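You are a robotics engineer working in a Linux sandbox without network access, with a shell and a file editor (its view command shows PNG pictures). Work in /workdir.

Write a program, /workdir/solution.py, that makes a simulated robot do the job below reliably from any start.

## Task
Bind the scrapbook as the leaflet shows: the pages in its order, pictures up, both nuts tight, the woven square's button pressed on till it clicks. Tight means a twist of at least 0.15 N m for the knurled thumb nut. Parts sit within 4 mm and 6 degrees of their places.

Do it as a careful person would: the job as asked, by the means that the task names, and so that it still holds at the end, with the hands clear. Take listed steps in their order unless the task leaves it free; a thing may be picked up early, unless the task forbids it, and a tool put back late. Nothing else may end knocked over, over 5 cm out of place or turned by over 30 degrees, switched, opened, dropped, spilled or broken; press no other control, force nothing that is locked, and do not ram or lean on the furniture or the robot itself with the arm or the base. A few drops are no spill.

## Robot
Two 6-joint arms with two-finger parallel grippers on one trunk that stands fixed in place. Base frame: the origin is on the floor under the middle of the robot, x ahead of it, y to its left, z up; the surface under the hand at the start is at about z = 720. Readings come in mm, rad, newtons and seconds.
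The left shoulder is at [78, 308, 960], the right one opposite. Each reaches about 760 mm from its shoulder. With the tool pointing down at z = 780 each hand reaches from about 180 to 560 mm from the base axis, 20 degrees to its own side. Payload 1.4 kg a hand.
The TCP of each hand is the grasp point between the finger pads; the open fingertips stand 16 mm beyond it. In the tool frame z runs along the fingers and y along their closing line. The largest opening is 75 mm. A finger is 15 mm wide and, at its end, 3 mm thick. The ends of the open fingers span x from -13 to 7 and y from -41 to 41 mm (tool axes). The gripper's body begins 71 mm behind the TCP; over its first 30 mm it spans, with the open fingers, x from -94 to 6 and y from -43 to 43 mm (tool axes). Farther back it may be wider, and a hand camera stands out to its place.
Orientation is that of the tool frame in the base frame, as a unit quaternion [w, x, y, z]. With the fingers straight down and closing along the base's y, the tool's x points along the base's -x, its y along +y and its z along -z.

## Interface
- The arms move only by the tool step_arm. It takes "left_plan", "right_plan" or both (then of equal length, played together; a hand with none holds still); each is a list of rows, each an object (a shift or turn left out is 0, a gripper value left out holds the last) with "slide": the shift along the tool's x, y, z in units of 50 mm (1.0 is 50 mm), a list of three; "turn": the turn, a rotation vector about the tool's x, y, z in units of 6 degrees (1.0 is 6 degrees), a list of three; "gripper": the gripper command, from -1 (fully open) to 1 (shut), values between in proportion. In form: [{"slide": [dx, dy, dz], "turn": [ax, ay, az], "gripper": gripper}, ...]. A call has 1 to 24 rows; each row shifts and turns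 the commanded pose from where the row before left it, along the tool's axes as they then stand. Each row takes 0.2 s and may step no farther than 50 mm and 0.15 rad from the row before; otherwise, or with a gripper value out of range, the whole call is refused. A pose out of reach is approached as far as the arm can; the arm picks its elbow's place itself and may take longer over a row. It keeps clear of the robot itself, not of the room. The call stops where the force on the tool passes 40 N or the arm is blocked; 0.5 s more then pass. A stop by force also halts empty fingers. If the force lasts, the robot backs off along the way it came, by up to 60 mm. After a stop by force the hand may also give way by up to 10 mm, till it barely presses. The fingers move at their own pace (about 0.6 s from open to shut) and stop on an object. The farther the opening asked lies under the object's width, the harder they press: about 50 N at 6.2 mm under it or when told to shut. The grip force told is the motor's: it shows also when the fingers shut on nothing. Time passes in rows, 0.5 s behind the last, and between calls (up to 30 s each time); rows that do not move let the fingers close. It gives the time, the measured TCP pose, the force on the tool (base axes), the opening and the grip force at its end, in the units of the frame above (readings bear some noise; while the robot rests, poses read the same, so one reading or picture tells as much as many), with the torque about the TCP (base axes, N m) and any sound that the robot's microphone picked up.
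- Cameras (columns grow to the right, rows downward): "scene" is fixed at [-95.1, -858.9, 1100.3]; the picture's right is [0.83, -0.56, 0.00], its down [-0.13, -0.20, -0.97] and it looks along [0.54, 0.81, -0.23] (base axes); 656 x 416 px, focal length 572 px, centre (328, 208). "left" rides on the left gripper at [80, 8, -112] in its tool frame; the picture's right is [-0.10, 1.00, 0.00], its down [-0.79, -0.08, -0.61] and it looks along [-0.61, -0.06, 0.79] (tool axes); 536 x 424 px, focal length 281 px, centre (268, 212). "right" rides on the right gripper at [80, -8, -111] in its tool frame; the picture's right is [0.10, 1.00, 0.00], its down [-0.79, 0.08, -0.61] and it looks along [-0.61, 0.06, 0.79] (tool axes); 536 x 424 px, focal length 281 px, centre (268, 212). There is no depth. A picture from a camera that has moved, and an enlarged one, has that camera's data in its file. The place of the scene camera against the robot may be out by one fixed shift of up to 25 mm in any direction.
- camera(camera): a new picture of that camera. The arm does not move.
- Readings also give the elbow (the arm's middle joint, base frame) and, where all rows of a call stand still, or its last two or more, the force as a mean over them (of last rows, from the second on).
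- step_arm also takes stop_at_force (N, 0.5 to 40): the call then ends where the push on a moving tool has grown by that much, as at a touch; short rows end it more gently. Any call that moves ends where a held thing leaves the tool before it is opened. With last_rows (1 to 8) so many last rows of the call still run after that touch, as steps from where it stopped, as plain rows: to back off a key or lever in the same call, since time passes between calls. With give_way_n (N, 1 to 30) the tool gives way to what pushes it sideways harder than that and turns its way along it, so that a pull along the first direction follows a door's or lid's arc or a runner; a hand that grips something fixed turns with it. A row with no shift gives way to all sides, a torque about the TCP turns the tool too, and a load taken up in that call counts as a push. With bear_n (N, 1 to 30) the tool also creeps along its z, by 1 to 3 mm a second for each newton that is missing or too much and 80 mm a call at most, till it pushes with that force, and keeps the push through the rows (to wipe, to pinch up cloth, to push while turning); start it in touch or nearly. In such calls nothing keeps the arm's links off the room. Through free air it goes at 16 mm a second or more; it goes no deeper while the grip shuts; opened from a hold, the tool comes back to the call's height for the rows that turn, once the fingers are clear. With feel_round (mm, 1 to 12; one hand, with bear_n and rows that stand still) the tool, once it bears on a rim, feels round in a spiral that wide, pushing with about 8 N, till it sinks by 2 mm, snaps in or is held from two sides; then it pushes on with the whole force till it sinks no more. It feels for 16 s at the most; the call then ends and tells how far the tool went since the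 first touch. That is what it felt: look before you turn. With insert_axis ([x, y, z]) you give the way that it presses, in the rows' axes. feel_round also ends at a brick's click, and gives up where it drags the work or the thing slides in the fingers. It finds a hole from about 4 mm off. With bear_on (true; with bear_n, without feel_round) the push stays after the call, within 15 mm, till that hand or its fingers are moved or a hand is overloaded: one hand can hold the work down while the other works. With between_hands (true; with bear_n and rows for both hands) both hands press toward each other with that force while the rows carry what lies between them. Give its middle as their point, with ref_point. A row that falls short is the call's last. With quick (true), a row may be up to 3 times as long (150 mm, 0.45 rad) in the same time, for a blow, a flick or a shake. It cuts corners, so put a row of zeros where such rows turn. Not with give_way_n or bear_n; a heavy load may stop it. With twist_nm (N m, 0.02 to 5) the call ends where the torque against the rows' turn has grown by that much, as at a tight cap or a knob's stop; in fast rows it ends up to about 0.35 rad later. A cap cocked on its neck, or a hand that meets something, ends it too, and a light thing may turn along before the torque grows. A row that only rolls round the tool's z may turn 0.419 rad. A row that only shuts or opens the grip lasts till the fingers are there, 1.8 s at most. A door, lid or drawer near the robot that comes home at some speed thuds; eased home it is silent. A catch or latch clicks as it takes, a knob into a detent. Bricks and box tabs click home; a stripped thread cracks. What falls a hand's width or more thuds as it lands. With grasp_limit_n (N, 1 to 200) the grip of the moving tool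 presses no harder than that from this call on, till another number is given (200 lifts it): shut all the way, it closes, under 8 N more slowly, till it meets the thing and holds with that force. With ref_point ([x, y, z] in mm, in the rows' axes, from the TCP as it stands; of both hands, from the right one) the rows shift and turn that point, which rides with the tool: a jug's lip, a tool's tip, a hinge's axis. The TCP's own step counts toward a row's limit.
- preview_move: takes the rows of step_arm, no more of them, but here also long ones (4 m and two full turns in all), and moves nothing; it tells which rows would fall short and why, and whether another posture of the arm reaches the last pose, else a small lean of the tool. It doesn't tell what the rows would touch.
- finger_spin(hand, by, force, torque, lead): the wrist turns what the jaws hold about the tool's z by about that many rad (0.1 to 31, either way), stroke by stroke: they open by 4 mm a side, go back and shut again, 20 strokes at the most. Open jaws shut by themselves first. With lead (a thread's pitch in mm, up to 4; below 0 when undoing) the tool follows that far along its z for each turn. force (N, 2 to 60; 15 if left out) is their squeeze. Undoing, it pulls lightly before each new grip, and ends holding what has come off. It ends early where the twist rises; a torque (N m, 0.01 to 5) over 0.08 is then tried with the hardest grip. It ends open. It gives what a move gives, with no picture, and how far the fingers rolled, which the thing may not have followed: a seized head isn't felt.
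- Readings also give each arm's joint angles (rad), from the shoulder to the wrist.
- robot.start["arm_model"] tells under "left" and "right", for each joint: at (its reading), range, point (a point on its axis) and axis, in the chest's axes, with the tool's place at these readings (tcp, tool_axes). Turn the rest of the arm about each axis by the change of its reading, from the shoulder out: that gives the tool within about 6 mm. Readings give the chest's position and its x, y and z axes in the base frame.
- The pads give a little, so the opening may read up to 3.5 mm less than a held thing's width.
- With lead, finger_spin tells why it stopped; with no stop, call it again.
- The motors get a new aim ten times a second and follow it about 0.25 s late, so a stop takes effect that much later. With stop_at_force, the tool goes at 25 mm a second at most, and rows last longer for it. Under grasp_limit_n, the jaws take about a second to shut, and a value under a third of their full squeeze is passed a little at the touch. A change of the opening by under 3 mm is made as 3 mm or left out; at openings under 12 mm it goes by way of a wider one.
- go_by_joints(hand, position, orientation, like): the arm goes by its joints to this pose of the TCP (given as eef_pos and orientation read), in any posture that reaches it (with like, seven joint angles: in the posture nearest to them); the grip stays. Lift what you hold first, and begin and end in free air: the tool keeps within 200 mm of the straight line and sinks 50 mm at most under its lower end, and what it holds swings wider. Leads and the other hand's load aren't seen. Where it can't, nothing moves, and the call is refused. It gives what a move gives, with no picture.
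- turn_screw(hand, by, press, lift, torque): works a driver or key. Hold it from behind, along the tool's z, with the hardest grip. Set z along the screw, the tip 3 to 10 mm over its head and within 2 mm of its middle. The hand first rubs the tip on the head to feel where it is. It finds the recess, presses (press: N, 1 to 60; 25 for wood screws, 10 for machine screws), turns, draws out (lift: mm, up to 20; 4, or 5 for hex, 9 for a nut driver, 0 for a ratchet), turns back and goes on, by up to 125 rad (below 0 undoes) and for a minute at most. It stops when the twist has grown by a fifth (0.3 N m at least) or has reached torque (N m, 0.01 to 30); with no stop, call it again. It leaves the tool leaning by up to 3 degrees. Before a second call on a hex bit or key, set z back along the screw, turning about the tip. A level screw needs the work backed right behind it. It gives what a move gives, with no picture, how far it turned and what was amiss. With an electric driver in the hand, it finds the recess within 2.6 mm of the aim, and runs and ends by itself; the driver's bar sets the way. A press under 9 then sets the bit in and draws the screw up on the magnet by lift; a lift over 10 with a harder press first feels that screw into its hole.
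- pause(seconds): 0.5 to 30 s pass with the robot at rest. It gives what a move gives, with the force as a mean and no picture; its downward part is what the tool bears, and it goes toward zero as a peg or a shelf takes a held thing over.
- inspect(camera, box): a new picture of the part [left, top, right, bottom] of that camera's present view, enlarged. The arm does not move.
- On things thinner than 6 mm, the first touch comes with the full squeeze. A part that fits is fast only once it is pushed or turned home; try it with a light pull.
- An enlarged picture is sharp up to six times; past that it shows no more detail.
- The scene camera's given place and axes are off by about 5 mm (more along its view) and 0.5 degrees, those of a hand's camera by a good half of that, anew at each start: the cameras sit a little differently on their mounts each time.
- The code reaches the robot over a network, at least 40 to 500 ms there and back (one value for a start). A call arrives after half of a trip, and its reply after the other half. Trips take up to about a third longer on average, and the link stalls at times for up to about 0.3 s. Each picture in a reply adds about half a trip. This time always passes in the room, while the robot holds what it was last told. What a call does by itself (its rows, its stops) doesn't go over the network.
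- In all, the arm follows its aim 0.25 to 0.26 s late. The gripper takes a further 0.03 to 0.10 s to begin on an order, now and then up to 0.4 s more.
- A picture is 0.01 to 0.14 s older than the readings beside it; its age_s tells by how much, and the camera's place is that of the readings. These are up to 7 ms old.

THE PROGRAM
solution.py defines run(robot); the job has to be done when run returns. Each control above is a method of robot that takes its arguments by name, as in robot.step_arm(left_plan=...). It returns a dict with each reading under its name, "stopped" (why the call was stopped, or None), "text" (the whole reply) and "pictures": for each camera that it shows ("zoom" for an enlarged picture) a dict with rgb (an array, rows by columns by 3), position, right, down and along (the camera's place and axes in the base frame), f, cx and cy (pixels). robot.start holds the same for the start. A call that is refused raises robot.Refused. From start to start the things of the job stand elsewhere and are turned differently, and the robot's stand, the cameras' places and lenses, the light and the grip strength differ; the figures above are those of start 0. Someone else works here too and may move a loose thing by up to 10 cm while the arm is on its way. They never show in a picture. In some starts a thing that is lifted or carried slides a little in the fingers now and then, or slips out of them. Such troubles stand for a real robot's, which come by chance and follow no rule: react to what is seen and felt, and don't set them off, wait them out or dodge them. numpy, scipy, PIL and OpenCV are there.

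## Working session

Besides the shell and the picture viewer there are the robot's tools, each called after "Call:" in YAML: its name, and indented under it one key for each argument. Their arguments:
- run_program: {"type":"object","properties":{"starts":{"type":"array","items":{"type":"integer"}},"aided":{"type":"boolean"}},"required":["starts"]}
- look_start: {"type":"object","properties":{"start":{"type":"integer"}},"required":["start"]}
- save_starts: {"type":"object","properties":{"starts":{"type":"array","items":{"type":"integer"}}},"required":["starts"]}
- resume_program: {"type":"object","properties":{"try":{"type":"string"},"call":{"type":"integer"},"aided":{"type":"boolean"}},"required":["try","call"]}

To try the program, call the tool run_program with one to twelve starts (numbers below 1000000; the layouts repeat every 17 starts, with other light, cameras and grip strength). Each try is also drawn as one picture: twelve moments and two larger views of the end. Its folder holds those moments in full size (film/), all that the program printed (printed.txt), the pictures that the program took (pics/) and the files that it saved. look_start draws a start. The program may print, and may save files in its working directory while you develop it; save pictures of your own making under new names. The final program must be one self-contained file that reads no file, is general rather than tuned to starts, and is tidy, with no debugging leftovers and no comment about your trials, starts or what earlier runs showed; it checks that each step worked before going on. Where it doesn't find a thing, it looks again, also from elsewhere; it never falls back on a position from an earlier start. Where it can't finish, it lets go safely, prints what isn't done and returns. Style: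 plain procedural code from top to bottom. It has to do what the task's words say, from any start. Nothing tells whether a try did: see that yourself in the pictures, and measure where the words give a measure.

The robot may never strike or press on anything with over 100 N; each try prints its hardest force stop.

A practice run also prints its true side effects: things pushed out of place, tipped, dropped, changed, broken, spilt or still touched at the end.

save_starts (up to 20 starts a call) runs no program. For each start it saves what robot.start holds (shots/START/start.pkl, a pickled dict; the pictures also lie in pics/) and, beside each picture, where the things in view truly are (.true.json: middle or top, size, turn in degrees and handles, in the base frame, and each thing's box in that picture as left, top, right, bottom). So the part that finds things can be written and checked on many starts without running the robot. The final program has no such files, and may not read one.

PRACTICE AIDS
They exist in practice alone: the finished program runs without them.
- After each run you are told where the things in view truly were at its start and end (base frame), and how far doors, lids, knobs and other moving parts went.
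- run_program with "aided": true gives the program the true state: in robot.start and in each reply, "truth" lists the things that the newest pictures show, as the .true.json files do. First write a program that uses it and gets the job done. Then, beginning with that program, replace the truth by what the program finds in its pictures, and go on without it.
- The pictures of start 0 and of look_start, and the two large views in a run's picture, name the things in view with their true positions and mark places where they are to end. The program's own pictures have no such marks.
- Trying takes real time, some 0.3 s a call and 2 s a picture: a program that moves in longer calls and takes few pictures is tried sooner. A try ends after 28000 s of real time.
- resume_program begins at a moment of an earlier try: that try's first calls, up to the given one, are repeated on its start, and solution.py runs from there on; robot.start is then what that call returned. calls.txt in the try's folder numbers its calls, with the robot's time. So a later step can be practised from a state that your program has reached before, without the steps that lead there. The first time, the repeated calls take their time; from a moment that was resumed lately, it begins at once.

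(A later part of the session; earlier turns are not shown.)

Call:
run_program:
  starts: [136,137,138,139,140,141,143,145,148,152]

```text
start 136: the program ran to its end; ended at 2075 s after 1123 calls; force stops 0; side effects: none; picture: runs/036_start136/film.png
truly, at the start (base frame, mm): red scrapbook page middle [466.0, -358.0, 797.0], turned 180.0 degrees; spine spacer middle [435.0, 170.0, 735.0], turned -91.0 degrees; orange scrapbook page middle [298.0, -358.0, 797.0], turned 180.0 degrees; spine spacer middle [435.0, 126.0, 735.0], turned -90.0 degrees; yellow scrapbook page middle [382.0, -358.0, 797.0], turned 180.0 degrees; spine spacer middle [435.0, 82.0, 735.0], turned -89.0 degrees; green scrapbook page middle [424.0, -358.0, 797.0], turned -180.0 degrees; spine spacer middle [435.0, 38.0, 735.0], turned -91.0 degrees; purple scrapbook page middle [340.0, -358.0, 797.0], turned -180.0 degrees; spine spacer middle [435.0, -6.0, 735.0], turned -90.0 degrees; scrapbook front cover middle [505.0, -358.0, 792.0], turned 180.0 degrees; woven square middle [320.0, 147.0, 737.0], turned -86.0 degrees; wooden button middle [560.0, 172.0, 725.0], turned -17.0 degrees; knurled thumb nut middle [311.0, -205.0, 726.0], turned 41.0 degrees; knurled thumb nut middle [476.0, -212.0, 726.0], turned -25.0 degrees; scrapbook back cover middle [395.0, -133.0, 756.0], turned -90.0 degrees
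truly, at the end (base frame, mm): red scrapbook page middle [395.0, -143.0, 742.0], turned -90.0 degrees; orange scrapbook page middle [396.0, -142.0, 747.0], turned -90.0 degrees; yellow scrapbook page middle [396.0, -141.0, 752.0], turned -90.0 degrees; green scrapbook page middle [395.0, -143.0, 757.0], turned -90.0 degrees; purple scrapbook page middle [396.0, -141.0, 762.0], turned -90.0 degrees; scrapbook front cover middle [395.0, -132.0, 771.0], turned -90.0 degrees; woven square middle [395.0, -146.0, 769.0], turned -90.0 degrees; wooden button middle [395.0, -146.0, 776.0], turned 18.0 degrees; knurled thumb nut middle [367.0, -80.0, 773.0], turned -134.0 degrees; knurled thumb nut middle [423.0, -81.0, 773.0], turned -81.0 degrees; short stem middle [440.0, -498.0, 771.0], turned -90.0 degrees; rose calyx middle [355.0, -505.0, 725.0], turned -90.0 degrees; short stem middle [440.0, -548.0, 770.0], turned -90.0 degrees; yellow bead middle [280.0, -563.0, 727.0], turned 0.0 degrees; large petal cup middle [355.0, -593.0, 733.0], turned -90.0 degrees; yellow bead middle [280.0, -613.0, 727.0], turned 0.0 degrees
Nut 1 is tight: 0.27 N m.
Nut 2 is tight: 0.28 N m.
The scrapbook is bound.
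t 2075 calls 1123

start 137: the program ran to its end; ended at 1905 s after 1094 calls; force stops 0; side effects: none; picture: runs/036_start137/film.png
truly, at the start (base frame, mm): red scrapbook page middle [416.0, -308.0, 797.0], turned 180.0 degrees; spine spacer middle [385.0, 220.0, 735.0], turned -91.0 degrees; orange scrapbook page middle [248.0, -308.0, 797.0], turned -180.0 degrees; spine spacer middle [385.0, 176.0, 735.0], turned -90.0 degrees; yellow scrapbook page middle [332.0, -308.0, 797.0], turned -180.0 degrees; spine spacer middle [385.0, 132.0, 735.0], turned -89.0 degrees; green scrapbook page middle [374.0, -308.0, 797.0], turned -180.0 degrees; spine spacer middle [378.0, 81.0, 735.0], turned -92.0 degrees; purple scrapbook page middle [290.0, -308.0, 797.0], turned -180.0 degrees; spine spacer middle [385.0, 44.0, 735.0], turned -90.0 degrees; scrapbook front cover middle [455.0, -308.0, 792.0], turned -180.0 degrees; woven square middle [270.0, 197.0, 737.0], turned -86.0 degrees; wooden button middle [465.0, 230.0, 725.0], turned -165.0 degrees; knurled thumb nut middle [259.0, 16.0, 726.0], turned -52.0 degrees; knurled thumb nut middle [558.0, 247.0, 726.0], turned 136.0 degrees; long stem middle [390.0, -598.0, 791.0], turned -90.0 degrees
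truly, at the end (base frame, mm): red scrapbook page middle [346.0, -91.0, 742.0], turned -90.0 degrees; orange scrapbook page middle [345.0, -91.0, 747.0], turned -90.0 degrees; spine spacer middle [344.0, -30.0, 743.0], turned -90.0 degrees; yellow scrapbook page middle [345.0, -91.0, 752.0], turned -90.0 degrees; spine spacer middle [345.0, -30.0, 748.0], turned -90.0 degrees; green scrapbook page middle [346.0, -91.0, 757.0], turned -90.0 degrees; spine spacer middle [345.0, -30.0, 753.0], turned -90.0 degrees; purple scrapbook page middle [346.0, -91.0, 762.0], turned -90.0 degrees; spine spacer middle [346.0, -30.0, 757.0], turned -90.0 degrees; scrapbook front cover middle [345.0, -83.0, 771.0], turned -90.0 degrees; woven square middle [345.0, -96.0, 769.0], turned -91.0 degrees; wooden button middle [345.0, -97.0, 776.0], turned -174.0 degrees; knurled thumb nut middle [317.0, -30.0, 773.0], turned -52.0 degrees; knurled thumb nut middle [373.0, -31.0, 773.0], turned 12.0 degrees; short stem middle [390.0, -448.0, 771.0], turned -90.0 degrees; short stem middle [390.0, -498.0, 770.0], turned -90.0 degrees
Nut 1 is tight: 0.28 N m.
Nut 2 is tight: 0.29 N m.
The scrapbook is bound.
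t 1905 calls 1094

start 138: the program ran to its end; ended at 2396 s after 1245 calls; force stops 0; side effects: none; picture: runs/036_start138/film.png
truly, at the start (base frame, mm): red scrapbook page middle [566.0, -258.0, 797.0], turned 180.0 degrees; spine spacer middle [535.0, 270.0, 735.0], turned -91.0 degrees; orange scrapbook page middle [398.0, -258.0, 797.0], turned 180.0 degrees; spine spacer middle [535.0, 226.0, 735.0], turned -90.0 degrees; yellow scrapbook page middle [482.0, -258.0, 797.0], turned 180.0 degrees; spine spacer middle [535.0, 182.0, 735.0], turned -89.0 degrees; green scrapbook page middle [524.0, -258.0, 797.0], turned -180.0 degrees; spine spacer middle [535.0, 138.0, 735.0], turned -91.0 degrees; purple scrapbook page middle [440.0, -258.0, 797.0], turned -180.0 degrees; spine spacer middle [535.0, 94.0, 735.0], turned -90.0 degrees; scrapbook front cover middle [605.0, -258.0, 792.0], turned 180.0 degrees; woven square middle [414.0, 240.0, 737.0], turned -88.0 degrees; wooden button middle [572.0, 0.0, 725.0], turned 11.0 degrees; knurled thumb nut middle [598.0, -125.0, 726.0], turned -134.0 degrees; knurled thumb nut middle [701.0, 245.0, 726.0], turned -42.0 degrees; yellow bead middle [380.0, -463.0, 727.0], turned 0.0 degrees
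truly, at the end (base frame, mm): red scrapbook page middle [495.0, -41.0, 742.0], turned -91.0 degrees; orange scrapbook page middle [495.0, -42.0, 747.0], turned -89.0 degrees; spine spacer middle [494.0, 20.0, 743.0], turned -90.0 degrees; yellow scrapbook page middle [494.0, -43.0, 752.0], turned -91.0 degrees; spine spacer middle [495.0, 18.0, 748.0], turned -91.0 degrees; green scrapbook page middle [495.0, -43.0, 757.0], turned -91.0 degrees; spine spacer middle [495.0, 19.0, 757.0], turned -90.0 degrees; purple scrapbook page middle [495.0, -42.0, 762.0], turned -90.0 degrees; spine spacer middle [494.0, 18.0, 752.0], turned -91.0 degrees; scrapbook front cover middle [497.0, -33.0, 771.0], turned -88.0 degrees; woven square middle [498.0, -46.0, 769.0], turned -89.0 degrees; wooden button middle [498.0, -47.0, 776.0], turned 0.0 degrees; knurled thumb nut middle [467.0, 19.0, 773.0], turned 146.0 degrees; knurled thumb nut middle [523.0, 19.0, 773.0], turned -88.0 degrees; yellow bead middle [380.0, -463.0, 727.0], turned 0.0 degrees; yellow bead middle [380.0, -513.0, 727.0], turned 0.0 degrees
Nut 1 is tight: 0.29 N m.
Nut 2 is tight: 0.27 N m.
The scrapbook is bound.
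t 2396 calls 1245

start 139: the program ran to its end; ended at 2230 s after 1099 calls; force stops 0; side effects: none; picture: runs/036_start139/film.png
truly, at the start (base frame, mm): red scrapbook page middle [466.0, -158.0, 797.0], turned 180.0 degrees; spine spacer middle [435.0, 370.0, 735.0], turned -91.0 degrees; orange scrapbook page middle [298.0, -158.0, 797.0], turned 180.0 degrees; spine spacer middle [435.0, 326.0, 735.0], turned -90.0 degrees; yellow scrapbook page middle [382.0, -158.0, 797.0], turned 180.0 degrees; spine spacer middle [435.0, 282.0, 735.0], turned -89.0 degrees; green scrapbook page middle [424.0, -158.0, 797.0], turned -180.0 degrees; spine spacer middle [435.0, 238.0, 735.0], turned -91.0 degrees; purple scrapbook page middle [340.0, -158.0, 797.0], turned -180.0 degrees; spine spacer middle [435.0, 194.0, 735.0], turned -90.0 degrees; scrapbook front cover middle [505.0, -158.0, 792.0], turned 180.0 degrees; woven square middle [320.0, 347.0, 737.0], turned -86.0 degrees; wooden button middle [284.0, 265.0, 725.0], turned 137.0 degrees; knurled thumb nut middle [506.0, 179.0, 726.0], turned -129.0 degrees; knurled thumb nut middle [285.0, 16.0, 726.0], turned 92.0 degrees; long stem middle [440.0, -448.0, 791.0], turned -90.0 degrees
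truly, at the end (base frame, mm): red scrapbook page middle [396.0, 57.0, 742.0], turned -90.0 degrees; orange scrapbook page middle [396.0, 58.0, 747.0], turned -90.0 degrees; spine spacer middle [396.0, 118.0, 748.0], turned -90.0 degrees; yellow scrapbook page middle [396.0, 57.0, 752.0], turned -90.0 degrees; spine spacer middle [396.0, 119.0, 743.0], turned -90.0 degrees; green scrapbook page middle [395.0, 59.0, 757.0], turned -90.0 degrees; spine spacer middle [396.0, 118.0, 757.0], turned -90.0 degrees; purple scrapbook page middle [396.0, 59.0, 762.0], turned -90.0 degrees; spine spacer middle [395.0, 118.0, 753.0], turned -90.0 degrees; scrapbook front cover middle [395.0, 67.0, 771.0], turned -90.0 degrees; woven square middle [395.0, 54.0, 769.0], turned -90.0 degrees; wooden button middle [395.0, 53.0, 776.0], turned 68.0 degrees; knurled thumb nut middle [423.0, 119.0, 773.0], turned 175.0 degrees; knurled thumb nut middle [367.0, 120.0, 773.0], turned 105.0 degrees; yellow bead middle [280.0, -413.0, 727.0], turned 0.0 degrees; yellow bead middle [280.0, -363.0, 727.0], turned 0.0 degrees
Nut 1 is tight: 0.27 N m.
Nut 2 is tight: 0.29 N m.
The scrapbook is bound.
t 2230 calls 1099

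start 140: the program ran to its end; ended at 2138 s after 1235 calls; force stops 0; side effects: none; picture: runs/036_start140/film.png
truly, at the start (base frame, mm): spine spacer middle [485.0, 220.0, 735.0], turned -91.0 degrees; orange scrapbook page middle [348.0, -308.0, 797.0], turned 180.0 degrees; spine spacer middle [485.0, 176.0, 735.0], turned -90.0 degrees; yellow scrapbook page middle [432.0, -308.0, 797.0], turned 180.0 degrees; spine spacer middle [485.0, 132.0, 735.0], turned -89.0 degrees; green scrapbook page middle [474.0, -308.0, 797.0], turned -180.0 degrees; spine spacer middle [485.0, 88.0, 735.0], turned -91.0 degrees; purple scrapbook page middle [390.0, -308.0, 797.0], turned -180.0 degrees; spine spacer middle [485.0, 44.0, 735.0], turned -90.0 degrees; scrapbook front cover middle [555.0, -308.0, 792.0], turned 180.0 degrees; woven square middle [374.0, 195.0, 737.0], turned -78.0 degrees; wooden button middle [352.0, 118.0, 725.0], turned -148.0 degrees; knurled thumb nut middle [291.0, 234.0, 726.0], turned 166.0 degrees; knurled thumb nut middle [351.0, -10.0, 726.0], turned -17.0 degrees; yellow bead middle [330.0, -563.0, 727.0], turned 0.0 degrees; yellow bead middle [330.0, -513.0, 727.0], turned 0.0 degrees
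truly, at the end (base frame, mm): red scrapbook page middle [446.0, -93.0, 742.0], turned -90.0 degrees; orange scrapbook page middle [445.0, -93.0, 747.0], turned -90.0 degrees; spine spacer middle [444.0, -32.0, 743.0], turned -90.0 degrees; yellow scrapbook page middle [446.0, -91.0, 752.0], turned -90.0 degrees; green scrapbook page middle [443.0, -92.0, 757.0], turned -91.0 degrees; purple scrapbook page middle [446.0, -91.0, 762.0], turned -90.0 degrees; scrapbook front cover middle [446.0, -83.0, 771.0], turned -89.0 degrees; woven square middle [447.0, -97.0, 769.0], turned -89.0 degrees; wooden button middle [447.0, -97.0, 776.0], turned -99.0 degrees; knurled thumb nut middle [473.0, -31.0, 773.0], turned 162.0 degrees; knurled thumb nut middle [417.0, -31.0, 773.0], turned -131.0 degrees; yellow bead middle [330.0, -513.0, 727.0], turned 0.0 degrees; rose calyx middle [405.0, -455.0, 725.0], turned -90.0 degrees; short stem middle [490.0, -448.0, 771.0], turned -90.0 degrees; yellow bead middle [330.0, -563.0, 727.0], turned 0.0 degrees; short stem middle [490.0, -498.0, 770.0], turned -90.0 degrees
Nut 1 is tight: 0.28 N m.
Nut 2 is tight: 0.29 N m.
The scrapbook is bound.
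t 2138 calls 1235

start 141: the program ran to its end; ended at 1958 s after 1164 calls; force stops 0; side effects: none; picture: runs/036_start141/film.png
truly, at the start (base frame, mm): red scrapbook page middle [516.0, -158.0, 797.0], turned 180.0 degrees; spine spacer middle [485.0, 370.0, 735.0], turned -91.0 degrees; orange scrapbook page middle [348.0, -158.0, 797.0], turned 180.0 degrees; spine spacer middle [485.0, 326.0, 735.0], turned -90.0 degrees; yellow scrapbook page middle [432.0, -158.0, 797.0], turned 180.0 degrees; spine spacer middle [485.0, 282.0, 735.0], turned -89.0 degrees; green scrapbook page middle [474.0, -158.0, 797.0], turned -180.0 degrees; spine spacer middle [485.0, 238.0, 735.0], turned -91.0 degrees; purple scrapbook page middle [390.0, -158.0, 797.0], turned -180.0 degrees; spine spacer middle [485.0, 194.0, 735.0], turned -90.0 degrees; scrapbook front cover middle [555.0, -158.0, 792.0], turned 180.0 degrees; woven square middle [365.0, 346.0, 737.0], turned -83.0 degrees; wooden button middle [374.0, 256.0, 725.0], turned 109.0 degrees; knurled thumb nut middle [550.0, 20.0, 726.0], turned 8.0 degrees; knurled thumb nut middle [364.0, 67.0, 726.0], turned 7.0 degrees; yellow bead middle [330.0, -413.0, 727.0], turned 0.0 degrees
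truly, at the end (base frame, mm): red scrapbook page middle [445.0, 57.0, 742.0], turned -91.0 degrees; orange scrapbook page middle [446.0, 59.0, 747.0], turned -90.0 degrees; spine spacer middle [446.0, 118.0, 748.0], turned -90.0 degrees; yellow scrapbook page middle [444.0, 58.0, 752.0], turned -91.0 degrees; spine spacer middle [445.0, 119.0, 743.0], turned -90.0 degrees; green scrapbook page middle [445.0, 57.0, 757.0], turned -91.0 degrees; spine spacer middle [445.0, 118.0, 753.0], turned -91.0 degrees; purple scrapbook page middle [446.0, 59.0, 762.0], turned -90.0 degrees; spine spacer middle [446.0, 119.0, 757.0], turned -91.0 degrees; scrapbook front cover middle [445.0, 67.0, 771.0], turned -91.0 degrees; woven square middle [444.0, 53.0, 769.0], turned -91.0 degrees; wooden button middle [444.0, 53.0, 776.0], turned 109.0 degrees; knurled thumb nut middle [473.0, 119.0, 773.0], turned -13.0 degrees; knurled thumb nut middle [417.0, 119.0, 773.0], turned -25.0 degrees; yellow bead middle [330.0, -413.0, 727.0], turned 0.0 degrees; yellow bead middle [330.0, -363.0, 727.0], turned 0.0 degrees
Nut 1 is tight: 0.28 N m.
Nut 2 is tight: 0.29 N m.
The scrapbook is bound.
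t 1958 calls 1164

start 143: the program ran to its end; ended at 1972 s after 1171 calls; force stops 0; side effects: none; picture: runs/036_start143/film.png
truly, at the start (base frame, mm): red scrapbook page middle [516.0, -258.0, 797.0], turned 180.0 degrees; spine spacer middle [485.0, 270.0, 735.0], turned -91.0 degrees; orange scrapbook page middle [348.0, -258.0, 797.0], turned 180.0 degrees; spine spacer middle [485.0, 226.0, 735.0], turned -90.0 degrees; yellow scrapbook page middle [432.0, -258.0, 797.0], turned 180.0 degrees; spine spacer middle [485.0, 182.0, 735.0], turned -89.0 degrees; green scrapbook page middle [474.0, -258.0, 797.0], turned -180.0 degrees; spine spacer middle [485.0, 138.0, 735.0], turned -91.0 degrees; purple scrapbook page middle [390.0, -258.0, 797.0], turned -180.0 degrees; spine spacer middle [485.0, 94.0, 735.0], turned -90.0 degrees; scrapbook front cover middle [555.0, -258.0, 792.0], turned 180.0 degrees; woven square middle [365.0, 253.0, 737.0], turned -84.0 degrees; wooden button middle [408.0, 137.0, 725.0], turned 164.0 degrees; knurled thumb nut middle [393.0, -144.0, 726.0], turned -172.0 degrees; yellow bead middle [330.0, -463.0, 727.0], turned 0.0 degrees; yellow bead middle [330.0, -513.0, 727.0], turned 0.0 degrees
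truly, at the end (base frame, mm): red scrapbook page middle [446.0, -43.0, 742.0], turned -90.0 degrees; orange scrapbook page middle [446.0, -41.0, 747.0], turned -90.0 degrees; yellow scrapbook page middle [445.0, -41.0, 752.0], turned -90.0 degrees; spine spacer middle [445.0, 18.0, 748.0], turned -90.0 degrees; green scrapbook page middle [445.0, -42.0, 757.0], turned -91.0 degrees; purple scrapbook page middle [445.0, -43.0, 762.0], turned -90.0 degrees; spine spacer middle [446.0, 19.0, 753.0], turned -91.0 degrees; scrapbook front cover middle [444.0, -33.0, 771.0], turned -90.0 degrees; woven square middle [444.0, -48.0, 769.0], turned -90.0 degrees; wooden button middle [444.0, -47.0, 776.0], turned 164.0 degrees; knurled thumb nut middle [473.0, 19.0, 773.0], turned 144.0 degrees; knurled thumb nut middle [417.0, 20.0, 773.0], turned 62.0 degrees; yellow bead middle [330.0, -463.0, 727.0], turned 0.0 degrees; yellow bead middle [330.0, -513.0, 727.0], turned 0.0 degrees; rose calyx middle [405.0, -405.0, 725.0], turned -90.0 degrees; large petal cup middle [405.0, -493.0, 733.0], turned -90.0 degrees
Nut 1 is tight: 0.28 N m.
Nut 2 is tight: 0.27 N m.
The scrapbook is bound.
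t 1972 calls 1171

start 145: the program ran to its end; ended at 2096 s after 1159 calls; force stops 0; side effects: none; picture: runs/036_start145/film.png
truly, at the start (base frame, mm): red scrapbook page middle [516.0, -208.0, 797.0], turned 180.0 degrees; spine spacer middle [485.0, 320.0, 735.0], turned -91.0 degrees; orange scrapbook page middle [348.0, -208.0, 797.0], turned 180.0 degrees; spine spacer middle [485.0, 276.0, 735.0], turned -90.0 degrees; yellow scrapbook page middle [432.0, -208.0, 797.0], turned 180.0 degrees; spine spacer middle [485.0, 232.0, 735.0], turned -89.0 degrees; green scrapbook page middle [474.0, -208.0, 797.0], turned -180.0 degrees; spine spacer middle [485.0, 188.0, 735.0], turned -91.0 degrees; purple scrapbook page middle [390.0, -208.0, 797.0], turned -180.0 degrees; spine spacer middle [485.0, 144.0, 735.0], turned -90.0 degrees; scrapbook front cover middle [555.0, -208.0, 792.0], turned 180.0 degrees; woven square middle [370.0, 297.0, 737.0], turned -86.0 degrees; wooden button middle [401.0, 170.0, 725.0], turned -99.0 degrees; knurled thumb nut middle [374.0, 363.0, 726.0], turned 160.0 degrees; knurled thumb nut middle [326.0, 57.0, 726.0], turned -138.0 degrees; scrapbook back cover middle [445.0, 17.0, 756.0], turned -90.0 degrees
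truly, at the end (base frame, mm): red scrapbook page middle [446.0, 9.0, 742.0], turned -90.0 degrees; orange scrapbook page middle [446.0, 9.0, 747.0], turned -90.0 degrees; spine spacer middle [446.0, 69.0, 743.0], turned -89.0 degrees; yellow scrapbook page middle [445.0, 9.0, 752.0], turned -90.0 degrees; spine spacer middle [446.0, 68.0, 748.0], turned -90.0 degrees; green scrapbook page middle [445.0, 7.0, 757.0], turned -90.0 degrees; spine spacer middle [446.0, 68.0, 757.0], turned -90.0 degrees; purple scrapbook page middle [446.0, 8.0, 762.0], turned -90.0 degrees; spine spacer middle [445.0, 68.0, 753.0], turned -90.0 degrees; scrapbook front cover middle [446.0, 17.0, 771.0], turned -90.0 degrees; woven square middle [445.0, 3.0, 769.0], turned -90.0 degrees; wooden button middle [446.0, 3.0, 776.0], turned -103.0 degrees; knurled thumb nut middle [473.0, 69.0, 773.0], turned 115.0 degrees; knurled thumb nut middle [417.0, 70.0, 773.0], turned -156.0 degrees; yellow bead middle [330.0, -413.0, 727.0], turned 0.0 degrees; yellow bead middle [330.0, -463.0, 727.0], turned 0.0 degrees
Nut 1 is tight: 0.30 N m.
Nut 2 is tight: 0.27 N m.
The scrapbook is bound.
t 2096 calls 1159

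start 148: the program ran to its end; ended at 2102 s after 1136 calls; force stops 0; side effects: none; picture: runs/036_start148/film.png
truly, at the start (base frame, mm): red scrapbook page middle [566.0, -208.0, 797.0], turned 180.0 degrees; spine spacer middle [535.0, 320.0, 735.0], turned -91.0 degrees; orange scrapbook page middle [398.0, -208.0, 797.0], turned 180.0 degrees; spine spacer middle [535.0, 276.0, 735.0], turned -90.0 degrees; yellow scrapbook page middle [482.0, -208.0, 797.0], turned 180.0 degrees; spine spacer middle [535.0, 232.0, 735.0], turned -89.0 degrees; green scrapbook page middle [524.0, -208.0, 797.0], turned -180.0 degrees; spine spacer middle [535.0, 188.0, 735.0], turned -91.0 degrees; purple scrapbook page middle [440.0, -208.0, 797.0], turned -180.0 degrees; spine spacer middle [535.0, 144.0, 735.0], turned -90.0 degrees; scrapbook front cover middle [605.0, -208.0, 792.0], turned 180.0 degrees; woven square middle [416.0, 297.0, 737.0], turned -94.0 degrees; wooden button middle [450.0, 189.0, 725.0], turned 65.0 degrees; knurled thumb nut middle [344.0, 124.0, 726.0], turned 32.0 degrees; knurled thumb nut middle [351.0, -96.0, 726.0], turned 84.0 degrees; scrapbook back cover middle [495.0, 17.0, 756.0], turned -90.0 degrees
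truly, at the end (base frame, mm): red scrapbook page middle [496.0, 9.0, 742.0], turned -90.0 degrees; orange scrapbook page middle [495.0, 9.0, 747.0], turned -90.0 degrees; yellow scrapbook page middle [495.0, 9.0, 752.0], turned -90.0 degrees; green scrapbook page middle [498.0, 8.0, 757.0], turned -89.0 degrees; spine spacer middle [496.0, 68.0, 757.0], turned -90.0 degrees; purple scrapbook page middle [495.0, 7.0, 762.0], turned -90.0 degrees; spine spacer middle [495.0, 69.0, 752.0], turned -89.0 degrees; scrapbook front cover middle [495.0, 18.0, 771.0], turned -90.0 degrees; woven square middle [495.0, 4.0, 769.0], turned -90.0 degrees; wooden button middle [495.0, 4.0, 776.0], turned 65.0 degrees; knurled thumb nut middle [467.0, 70.0, 773.0], turned 2.0 degrees; knurled thumb nut middle [523.0, 69.0, 773.0], turned 53.0 degrees; yellow bead middle [380.0, -413.0, 727.0], turned 0.0 degrees; yellow bead middle [380.0, -463.0, 727.0], turned 0.0 degrees; yellow bead middle [380.0, -513.0, 727.0], turned 0.0 degrees; large petal cup middle [455.0, -443.0, 733.0], turned -90.0 degrees
Nut 1 is tight: 0.29 N m.
Nut 2 is tight: 0.29 N m.
The scrapbook is bound.
t 2102 calls 1136

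start 152: the program ran to its end; ended at 2496 s after 1098 calls; force stops 0; side effects: none; picture: runs/036_start152/film.png
truly, at the start (base frame, mm): red scrapbook page middle [566.0, -308.0, 797.0], turned 180.0 degrees; spine spacer middle [535.0, 220.0, 735.0], turned -91.0 degrees; orange scrapbook page middle [398.0, -308.0, 797.0], turned 180.0 degrees; spine spacer middle [535.0, 176.0, 735.0], turned -90.0 degrees; yellow scrapbook page middle [482.0, -308.0, 797.0], turned 180.0 degrees; spine spacer middle [535.0, 132.0, 735.0], turned -89.0 degrees; green scrapbook page middle [524.0, -308.0, 797.0], turned -180.0 degrees; spine spacer middle [535.0, 88.0, 735.0], turned -91.0 degrees; purple scrapbook page middle [440.0, -308.0, 797.0], turned -180.0 degrees; spine spacer middle [535.0, 44.0, 735.0], turned -90.0 degrees; scrapbook front cover middle [605.0, -308.0, 792.0], turned 180.0 degrees; woven square middle [421.0, 204.0, 737.0], turned -85.0 degrees; wooden button middle [374.0, 70.0, 725.0], turned -138.0 degrees; knurled thumb nut middle [384.0, -134.0, 726.0], turned -119.0 degrees; knurled thumb nut middle [572.0, -48.0, 726.0], turned 68.0 degrees; scrapbook back cover middle [495.0, -83.0, 756.0], turned -90.0 degrees
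truly, at the end (base frame, mm): red scrapbook page middle [496.0, -91.0, 742.0], turned -90.0 degrees; spine spacer middle [496.0, -31.0, 762.0], turned -90.0 degrees; orange scrapbook page middle [496.0, -92.0, 747.0], turned -90.0 degrees; spine spacer middle [496.0, -31.0, 743.0], turned -90.0 degrees; yellow scrapbook page middle [496.0, -91.0, 752.0], turned -90.0 degrees; spine spacer middle [496.0, -31.0, 748.0], turned -90.0 degrees; green scrapbook page middle [493.0, -92.0, 757.0], turned -92.0 degrees; spine spacer middle [496.0, -32.0, 757.0], turned -91.0 degrees; purple scrapbook page middle [494.0, -92.0, 762.0], turned -92.0 degrees; spine spacer middle [496.0, -31.0, 753.0], turned -92.0 degrees; scrapbook front cover middle [497.0, -83.0, 771.0], turned -88.0 degrees; woven square middle [421.0, 204.0, 737.0], turned -85.0 degrees; wooden button middle [374.0, 70.0, 725.0], turned -138.0 degrees; knurled thumb nut middle [467.0, -30.0, 773.0], turned -167.0 degrees; yellow bead middle [380.0, -513.0, 727.0], turned 0.0 degrees; yellow bead middle [380.0, -563.0, 727.0], turned 0.0 degrees
Nut 1 is tight: 0.27 N m.
Not done: nut, square, button.
t 2496 calls 1098
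```

```bash
cd /workdir && grep -n -- "---- nut" runs/036_start152/notes.txt | head -20; awk '/---- nut/{c++} c>=2' runs/036_start152/notes.txt | cut -c1-220 | head -150
```

```text
195:1100 p178 ---- nut
268:1722 p226 ---- nut
275:1773 p231 ---- nut
278:1856 p242 ---- nut
281:1946 p253 ---- nut
284:2034 p264 ---- nut
287:2123 p275 ---- nut
289:2212 p285 ---- nut
292:2301 p296 ---- nut
295:2390 p307 ---- nut
1722 p226 ---- nut
1737 p229 nut score 0.66 share 0.90 [ 77.93  31.99 -16.78  -0.02   0.     0.  ]
1737 p229 nut plan 1.33 right 10 there 0.67 tilt 25 grip 0
1756 p231   near 0.20 [ 0.32 -0.75  0.43  0.   -0.01  0.  ]
1770 p231   grip nut 22.1 59.9
1773 p231 stopped: stopped in row 8 (right hand): the held thing left the tool; the commanded pose is now the measured one
1773 p231 LOST right 0.0 22.1
1773 p231 ---- nut
1784 p234 nut score 0.51 share 0.44 [-28.89  84.16 -18.38  -0.05   0.02  -0.  ]
1851 p241 nut score 0.51 share 0.36 [ 11.07  90.97 -17.49   0.01  -0.03  -0.  ]
1856 p242 ---- nut
1873 p245 nut score 0.62 share 0.41 [-27.8   84.14 -17.89  -0.03   0.03   0.  ]
1941 p252 nut score 0.54 share 0.36 [ 11.76  90.15 -17.4    0.04  -0.08  -0.  ]
1946 p253 ---- nut
1962 p256 nut score 0.53 share 0.43 [-28.2   83.47 -17.29  -0.05   0.03   0.  ]
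2029 p263 nut score 0.52 share 0.38 [  9.83  90.16 -17.11   0.    -0.02  -0.  ]
2034 p264 ---- nut
2051 p267 nut score 0.51 share 0.46 [-28.07  83.54 -17.18  -0.03   0.03  -0.  ]
2118 p274 nut score 0.51 share 0.37 [  9.55  89.45 -16.53   0.01  -0.02  -0.  ]
2123 p275 ---- nut
2207 p284 nut score 0.54 share 0.37 [ 12.85  88.11 -17.85   0.04   0.01   0.  ]
2212 p285 ---- nut
2229 p288 nut score 0.61 share 0.45 [-28.63  84.18 -18.25  -0.05   0.02   0.  ]
2296 p295 nut score 0.53 share 0.37 [ 10.12  90.22 -17.38  -0.    -0.02  -0.  ]
2301 p296 ---- nut
2318 p299 nut score 0.52 share 0.43 [-28.13  82.95 -17.43  -0.03   0.02   0.  ]
2385 p306 nut score 0.54 share 0.39 [  9.44  90.5  -17.16  -0.    -0.02  -0.  ]
2390 p307 ---- nut
2474 p316 nut score 0.54 share 0.38 [ 12.94  88.51 -17.56   0.04  -0.05   0.  ]
2479 p317 checkpoint 13nut call 1094
```

View /workdir/runs/036_start152/film.png

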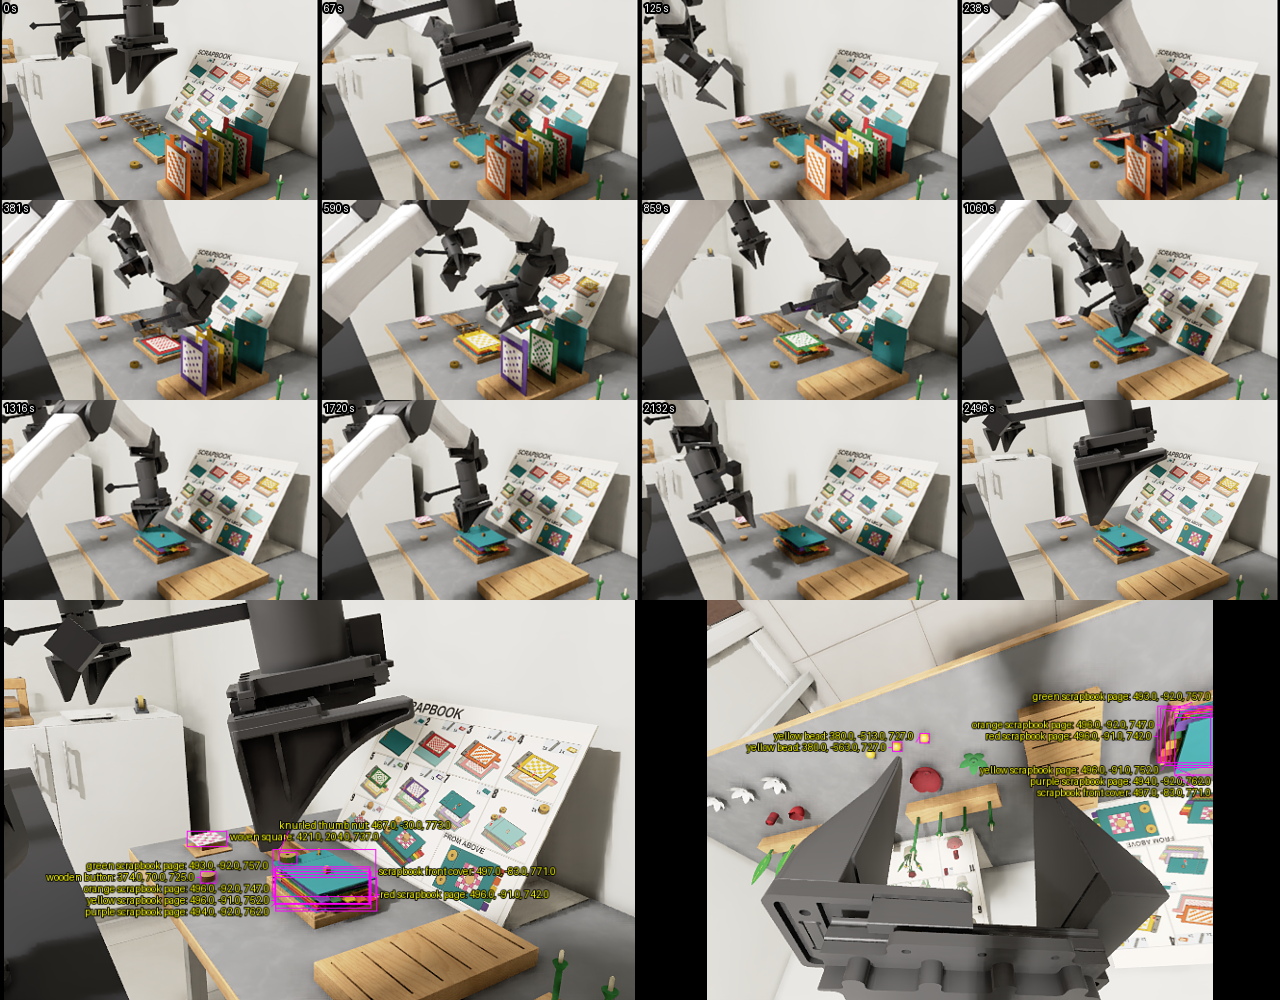

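```bash
cd /workdir && cat v1.py | head -30; cat mont.py; python3 mont.py /tmp/m.png 3 0.85 runs/036_start152/p228.png runs/036_start152/p229.png runs/036_start152/p230.png runs/036_start152/p231.png runs/036_start152/p232.png runs/036_start152/p236.png
```

```text
import sys
from off import *
g=lib(0); f=sys.argv[1]; ims=[]
for n in map(int,sys.argv[2:]):
    p=pic(f,n)
    try:
        shape,pose,poses,spread,reach,out=pickle.load(open('%s/f%03d.pkl'%(f,n),'rb')); p.pose=poses[0]
        im=overlay(g,p,shape,out[0])
    except FileNotFoundError: im=np.uint8(np.clip(p.rgb,0,255))[...,::-1].copy()
    cv2.putText(im,str(n),(5,15),0,.5,(0,255,255),1); ims.append(im)
show(ims,min(3,len(ims)) if len(ims)!=4 else 2)
import sys
from PIL import Image
def mont(files,out,cols=3,scale=1.0):
    ims=[Image.open(f).convert('RGB') for f in files]
    w=max(i.width for i in ims);h=max(i.height for i in ims)
    rows=(len(ims)+cols-1)//cols
    W=Image.new('RGB',(w*cols,h*rows))
    for k,i in enumerate(ims): W.paste(i,(w*(k%cols),h*(k//cols)))
    if scale!=1: W=W.resize((int(W.width*scale),int(W.height*scale)),Image.LANCZOS)
    W.save(out)
if __name__=='__main__':
    mont(sys.argv[4:],sys.argv[1],int(sys.argv[2]),float(sys.argv[3]))
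```

View /tmp/m.png

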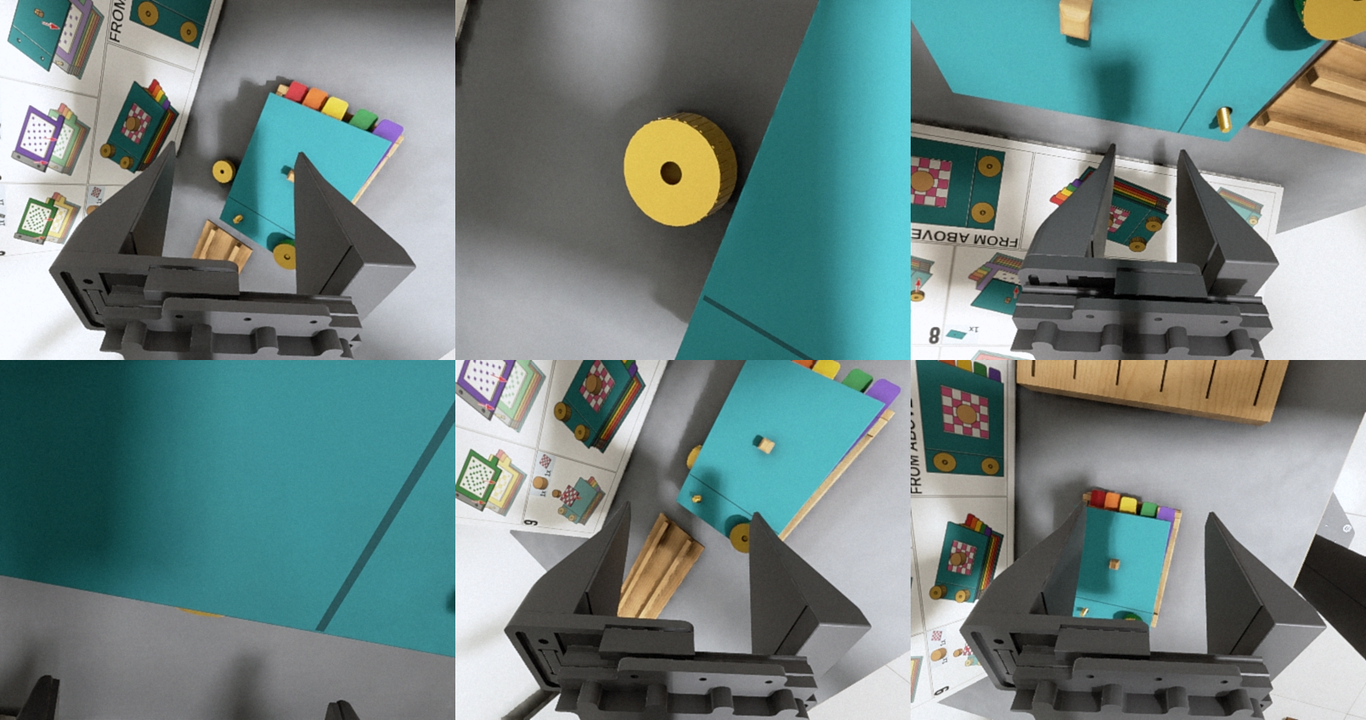

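```bash
cd /workdir && for d in runs/036_start*; do echo "== $d"; grep -E "(nut|button) (score|plan)|grip (nut|button|square)|LOST|stopped|upright|missed|stray|rake|turn over|lack" $d/notes.txt | grep -v "share 0.[0-5]" | grep -v "twist\|torque" | cut -c1-130 | head -24; done
```

```text
== runs/036_start136
 953 p188 nut score 0.80 share 0.81 [-87.35 -71.65 -17.74  -0.01   0.    -0.  ]
 953 p188 nut plan 1.81 right 130 there 1.00 tilt 10 grip 0
 971 p190   grip nut 23.8 50.0
 973 p192   upright 0.88 upturned 0.56
1454 p228 nut score 0.68 share 0.79 [ 77.97 -81.67 -17.9    0.03   0.01   0.  ]
1454 p228 nut plan 1.90 right 0 there 1.00 tilt 10 grip 0
1472 p230   grip nut 22.4 50.0
1475 p232   upright 0.86 upturned 0.52
1960 p271   grip square 53.8 6.9
2001 p290 button score 0.87 share 0.81 [164.38 303.3  -18.67  -0.11   0.21   0.  ]
2001 p290 button plan 1.63 left -40 there 0.98 tilt 35 grip 0
2022 p292   grip button 22.3 49.7
2024 p294   upright 0.68 upturned 0.40
== runs/036_start137
 875 p182 nut score 0.84 share 0.91 [-88.88  98.49 -17.39   0.05  -0.01   0.  ]
 875 p182 nut plan 1.71 left -90 there 1.00 tilt 10 grip 0
 895 p184   grip nut 23.6 54.0
 897 p186   upright 0.90 upturned 0.64
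1344 p222 nut score 0.59 share 0.88 [206.97 329.26 -18.56  -0.12   0.03   0.  ]
1344 p222 nut plan 1.90 left 60 there 1.00 tilt 10 grip 0
1362 p224   grip nut 22.1 53.9
1364 p226   upright 0.90 upturned 0.63
1829 p264   grip square 53.8 4.1
1857 p276 button score 0.91 share 0.83 [116.65 312.77 -19.58  -0.13   0.09   0.  ]
1857 p276 button plan 1.81 left 0 there 0.96 tilt 15 grip 0
1872 p278   grip button 22.1 54.1
1874 p280   upright 0.72 upturned 0.42
== runs/036_start138
 998 p170 nut score 0.82 share 0.90 [102.04 -98.33 -17.08  -0.03  -0.17   0.  ]
 998 p170 nut plan 1.53 right 20 there 1.00 tilt 20 grip 0
1018 p172   grip nut 22.2 53.1
1020 p174   upright 0.89 upturned 0.55
1609 p218 nut score 0.88 share 0.91 [212.92 278.38 -18.01   0.07  -0.07  -0.  ]
1609 p218 nut plan 1.24 left -30 there 0.69 tilt 45 grip 0
1633 p220   grip nut 22.0 53.1
1635 p222   upright 0.77 upturned 0.47
2269 p259   grip square 53.5 7.0
2314 p278 button score 0.69 share 0.77 [ 80.52  28.15 -19.56  -0.04   0.04  -0.  ]
2314 p278 button plan 1.25 right 10 there 0.98 tilt 25 grip 0
2346 p280   grip button 23.0 53.0
2348 p282   upright 0.74 upturned 0.45
== runs/036_start139
 273 p052 lack right 0.24295989719651878
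1075 p191 nut score 0.71 share 0.85 [-110.2   -53.17  -17.04    0.04   -0.01    0.  ]
1075 p191 nut plan 1.90 left -60 there 1.00 tilt 10 grip 0
1092 p193   grip nut 22.3 57.1
1095 p195   upright 0.90 upturned 0.72
1612 p233 nut score 0.69 share 0.88 [106.72 116.33 -18.27   0.04   0.01   0.  ]
1612 p233 nut plan 1.80 left 0 there 1.00 tilt 20 grip 0
1635 p235   grip nut 23.6 56.6
1637 p237   upright 0.89 upturned 0.61
2144 p273   grip square 53.7 7.0
2174 p285 button score 0.77 share 0.82 [-117.3   196.84  -18.68   -0.02    0.01    0.  ]
2174 p285 button plan 1.85 left 70 there 0.95 tilt 10 grip 0
2194 p287   grip button 22.3 56.9
2196 p289   upright 0.74 upturned 0.50
== runs/036_start140
 909 p174 nut score 0.76 share 0.83 [-94.19  74.41 -17.59   0.05  -0.01  -0.  ]
 909 p174 nut plan 1.90 right -30 there 1.00 tilt 10 grip 0
 931 p176   grip nut 0.0 40.2
 945 p178 nut score 0.75 share 0.84 [-94.5   73.84 -17.7    0.04  -0.01  -0.  ]
 945 p178 nut plan 1.90 right 60 there 1.00 tilt 10 grip 0
 960 p180   grip nut 23.2 52.2
 962 p182   upright 0.89 upturned 0.60
1461 p220 nut score 0.80 share 0.91 [-154.65  317.59  -17.92    0.02    0.02    0.  ]
1461 p220 nut plan 1.68 left -70 there 0.88 tilt 20 grip 0
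1481 p222   grip nut 22.4 52.6
1483 p224   upright 0.89 upturned 0.73
2024 p267   grip square 54.0 4.4
2080 p286 button score 0.88 share 0.80 [-93.67 201.05 -20.03   0.02  -0.06  -0.  ]
2080 p286 button plan 1.82 right -50 there 0.95 tilt 10 grip 0
2110 p288   grip button 22.4 51.5
2112 p290   upright 0.75 upturned 0.47
== runs/036_start141
 963 p187 nut score 0.69 share 0.86 [-82.99  -2.17 -17.9   -0.02   0.01  -0.  ]
 963 p187 nut plan 1.45 left -10 there 1.00 tilt 20 grip 0
 980 p189   grip nut 22.3 49.6
 982 p191   upright 0.90 upturned 0.57
1416 p227 nut score 0.68 share 0.90 [102.37 -46.55 -18.58   0.02  -0.03  -0.  ]
1416 p227 nut plan 1.70 left -30 there 1.00 tilt 20 grip 0
1432 p229   grip nut 23.7 50.4
1434 p231   upright 0.90 upturned 0.57
1888 p267   grip square 53.6 8.7
1912 p281 button score 0.85 share 0.83 [-77.13 187.82 -19.82  -0.03   0.     0.  ]
1912 p281 button plan 1.85 left 0 there 0.95 tilt 10 grip 0
1928 p283   grip button 22.3 50.3
1930 p285   upright 0.68 upturned 0.40
== runs/036_start143
 868 p172 nut score 0.81 share 0.83 [ -51.66 -112.13  -17.79    0.02    0.     -0.  ]
 868 p172 nut plan 1.85 right 70 there 1.00 tilt 15 grip 0
 883 p174   grip nut 22.1 53.5
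 885 p176   upright 0.88 upturned 0.52
1347 p213 nut score 0.69 share 0.86 [  43.44 -147.51  -16.76   -0.02   -0.06   -0.  ]
1347 p213 nut plan 1.71 right 90 there 0.91 tilt 20 grip 0
1364 p215   grip nut 22.4 53.9
1366 p217   upright 0.88 upturned 0.57
1841 p248 stopped: stopped in row 22 (left hand): the held thing left the tool; the commanded pose is now the measured one
1884 p255   grip square 53.7 4.8
1920 p269 button score 0.75 share 0.82 [-38.75 169.9  -18.52  -0.19   0.09  -0.  ]
1920 p269 button plan 1.76 left 0 there 0.96 tilt 20 grip 0
1936 p271   grip button 22.1 54.6
1938 p273   upright 0.63 upturned 0.38
== runs/036_start145
 946 p184 nut score 0.69 share 0.89 [-119.37   39.56  -17.62   -0.02   -0.      0.  ]
 946 p184 nut plan 1.90 left -30 there 1.00 tilt 10 grip 0
 972 p186   grip nut 22.0 57.1
 974 p188   upright 0.89 upturned 0.75
1472 p229 nut score 0.76 share 0.88 [-75.41 347.07 -16.78  -0.     0.    -0.  ]
1472 p229 nut plan 1.85 left -10 there 1.00 tilt 15 grip 0
1488 p231   grip nut 23.3 57.1
1490 p231 stopped: stopped in row 8 (left hand): the held thing left the tool; the commanded pose is now the measured one
1490 p231 LOST left 0.0 23.3
1494 p233 nut score 0.80 share 0.85 [-74.68 346.72 -17.47   0.06  -0.05   0.  ]
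1494 p233 nut plan 1.85 left -20 there 1.00 tilt 15 grip 0
1511 p235   grip nut 23.6 56.7
1513 p237   upright 0.88 upturned 0.58
1993 p274   grip square 53.7 5.0
2033 p290 button score 0.93 share 0.83 [-45.21 154.67 -19.    -0.16   0.07   0.  ]
2033 p290 button plan 1.81 left 0 there 0.96 tilt 15 grip 0
2050 p292   grip button 22.6 56.7
2052 p294   upright 0.61 upturned 0.38
== runs/036_start148
 264 p052 lack right 0.07419073752483918
 914 p172 nut score 0.85 share 0.90 [-152.2   106.4   -17.64    0.     -0.01   -0.  ]
 914 p172 nut plan 1.90 left -20 there 1.00 tilt 10 grip 0
 940 p174   grip nut 23.5 58.9
 942 p176   upright 0.90 upturned 0.58
1419 p212 nut score 0.80 share 0.83 [-144.57 -112.93  -17.69    0.02   -0.      0.  ]
1419 p212 nut plan 1.80 left -30 there 1.00 tilt 20 grip 0
1448 p214   grip nut 22.2 58.9
1450 p216   upright 0.90 upturned 0.56
1990 p264   grip square 53.8 3.9
2030 p278 button score 0.88 share 0.78 [-46.53 171.83 -18.56  -0.2    0.06  -0.  ]
2030 p278 button plan 1.73 left 0 there 0.98 tilt 25 grip 0
2051 p280   grip button 22.2 59.1
2054 p282   upright 0.65 upturned 0.38
== runs/036_start152
1113 p180 nut score 0.77 share 0.80 [-111.85  -51.65  -17.72   -0.01   -0.02    0.  ]
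1113 p180 nut plan 1.80 right 0 there 1.00 tilt 20 grip 0
1136 p182   grip nut 22.8 60.0
1138 p184   upright 0.90 upturned 0.56
1737 p229 nut score 0.66 share 0.90 [ 77.93  31.99 -16.78  -0.02   0.     0.  ]
1737 p229 nut plan 1.33 right 10 there 0.67 tilt 25 grip 0
1770 p231   grip nut 22.1 59.9
1773 p231 stopped: stopped in row 8 (right hand): the held thing left the tool; the commanded pose is now the measured one
1773 p231 LOST right 0.0 22.1
```

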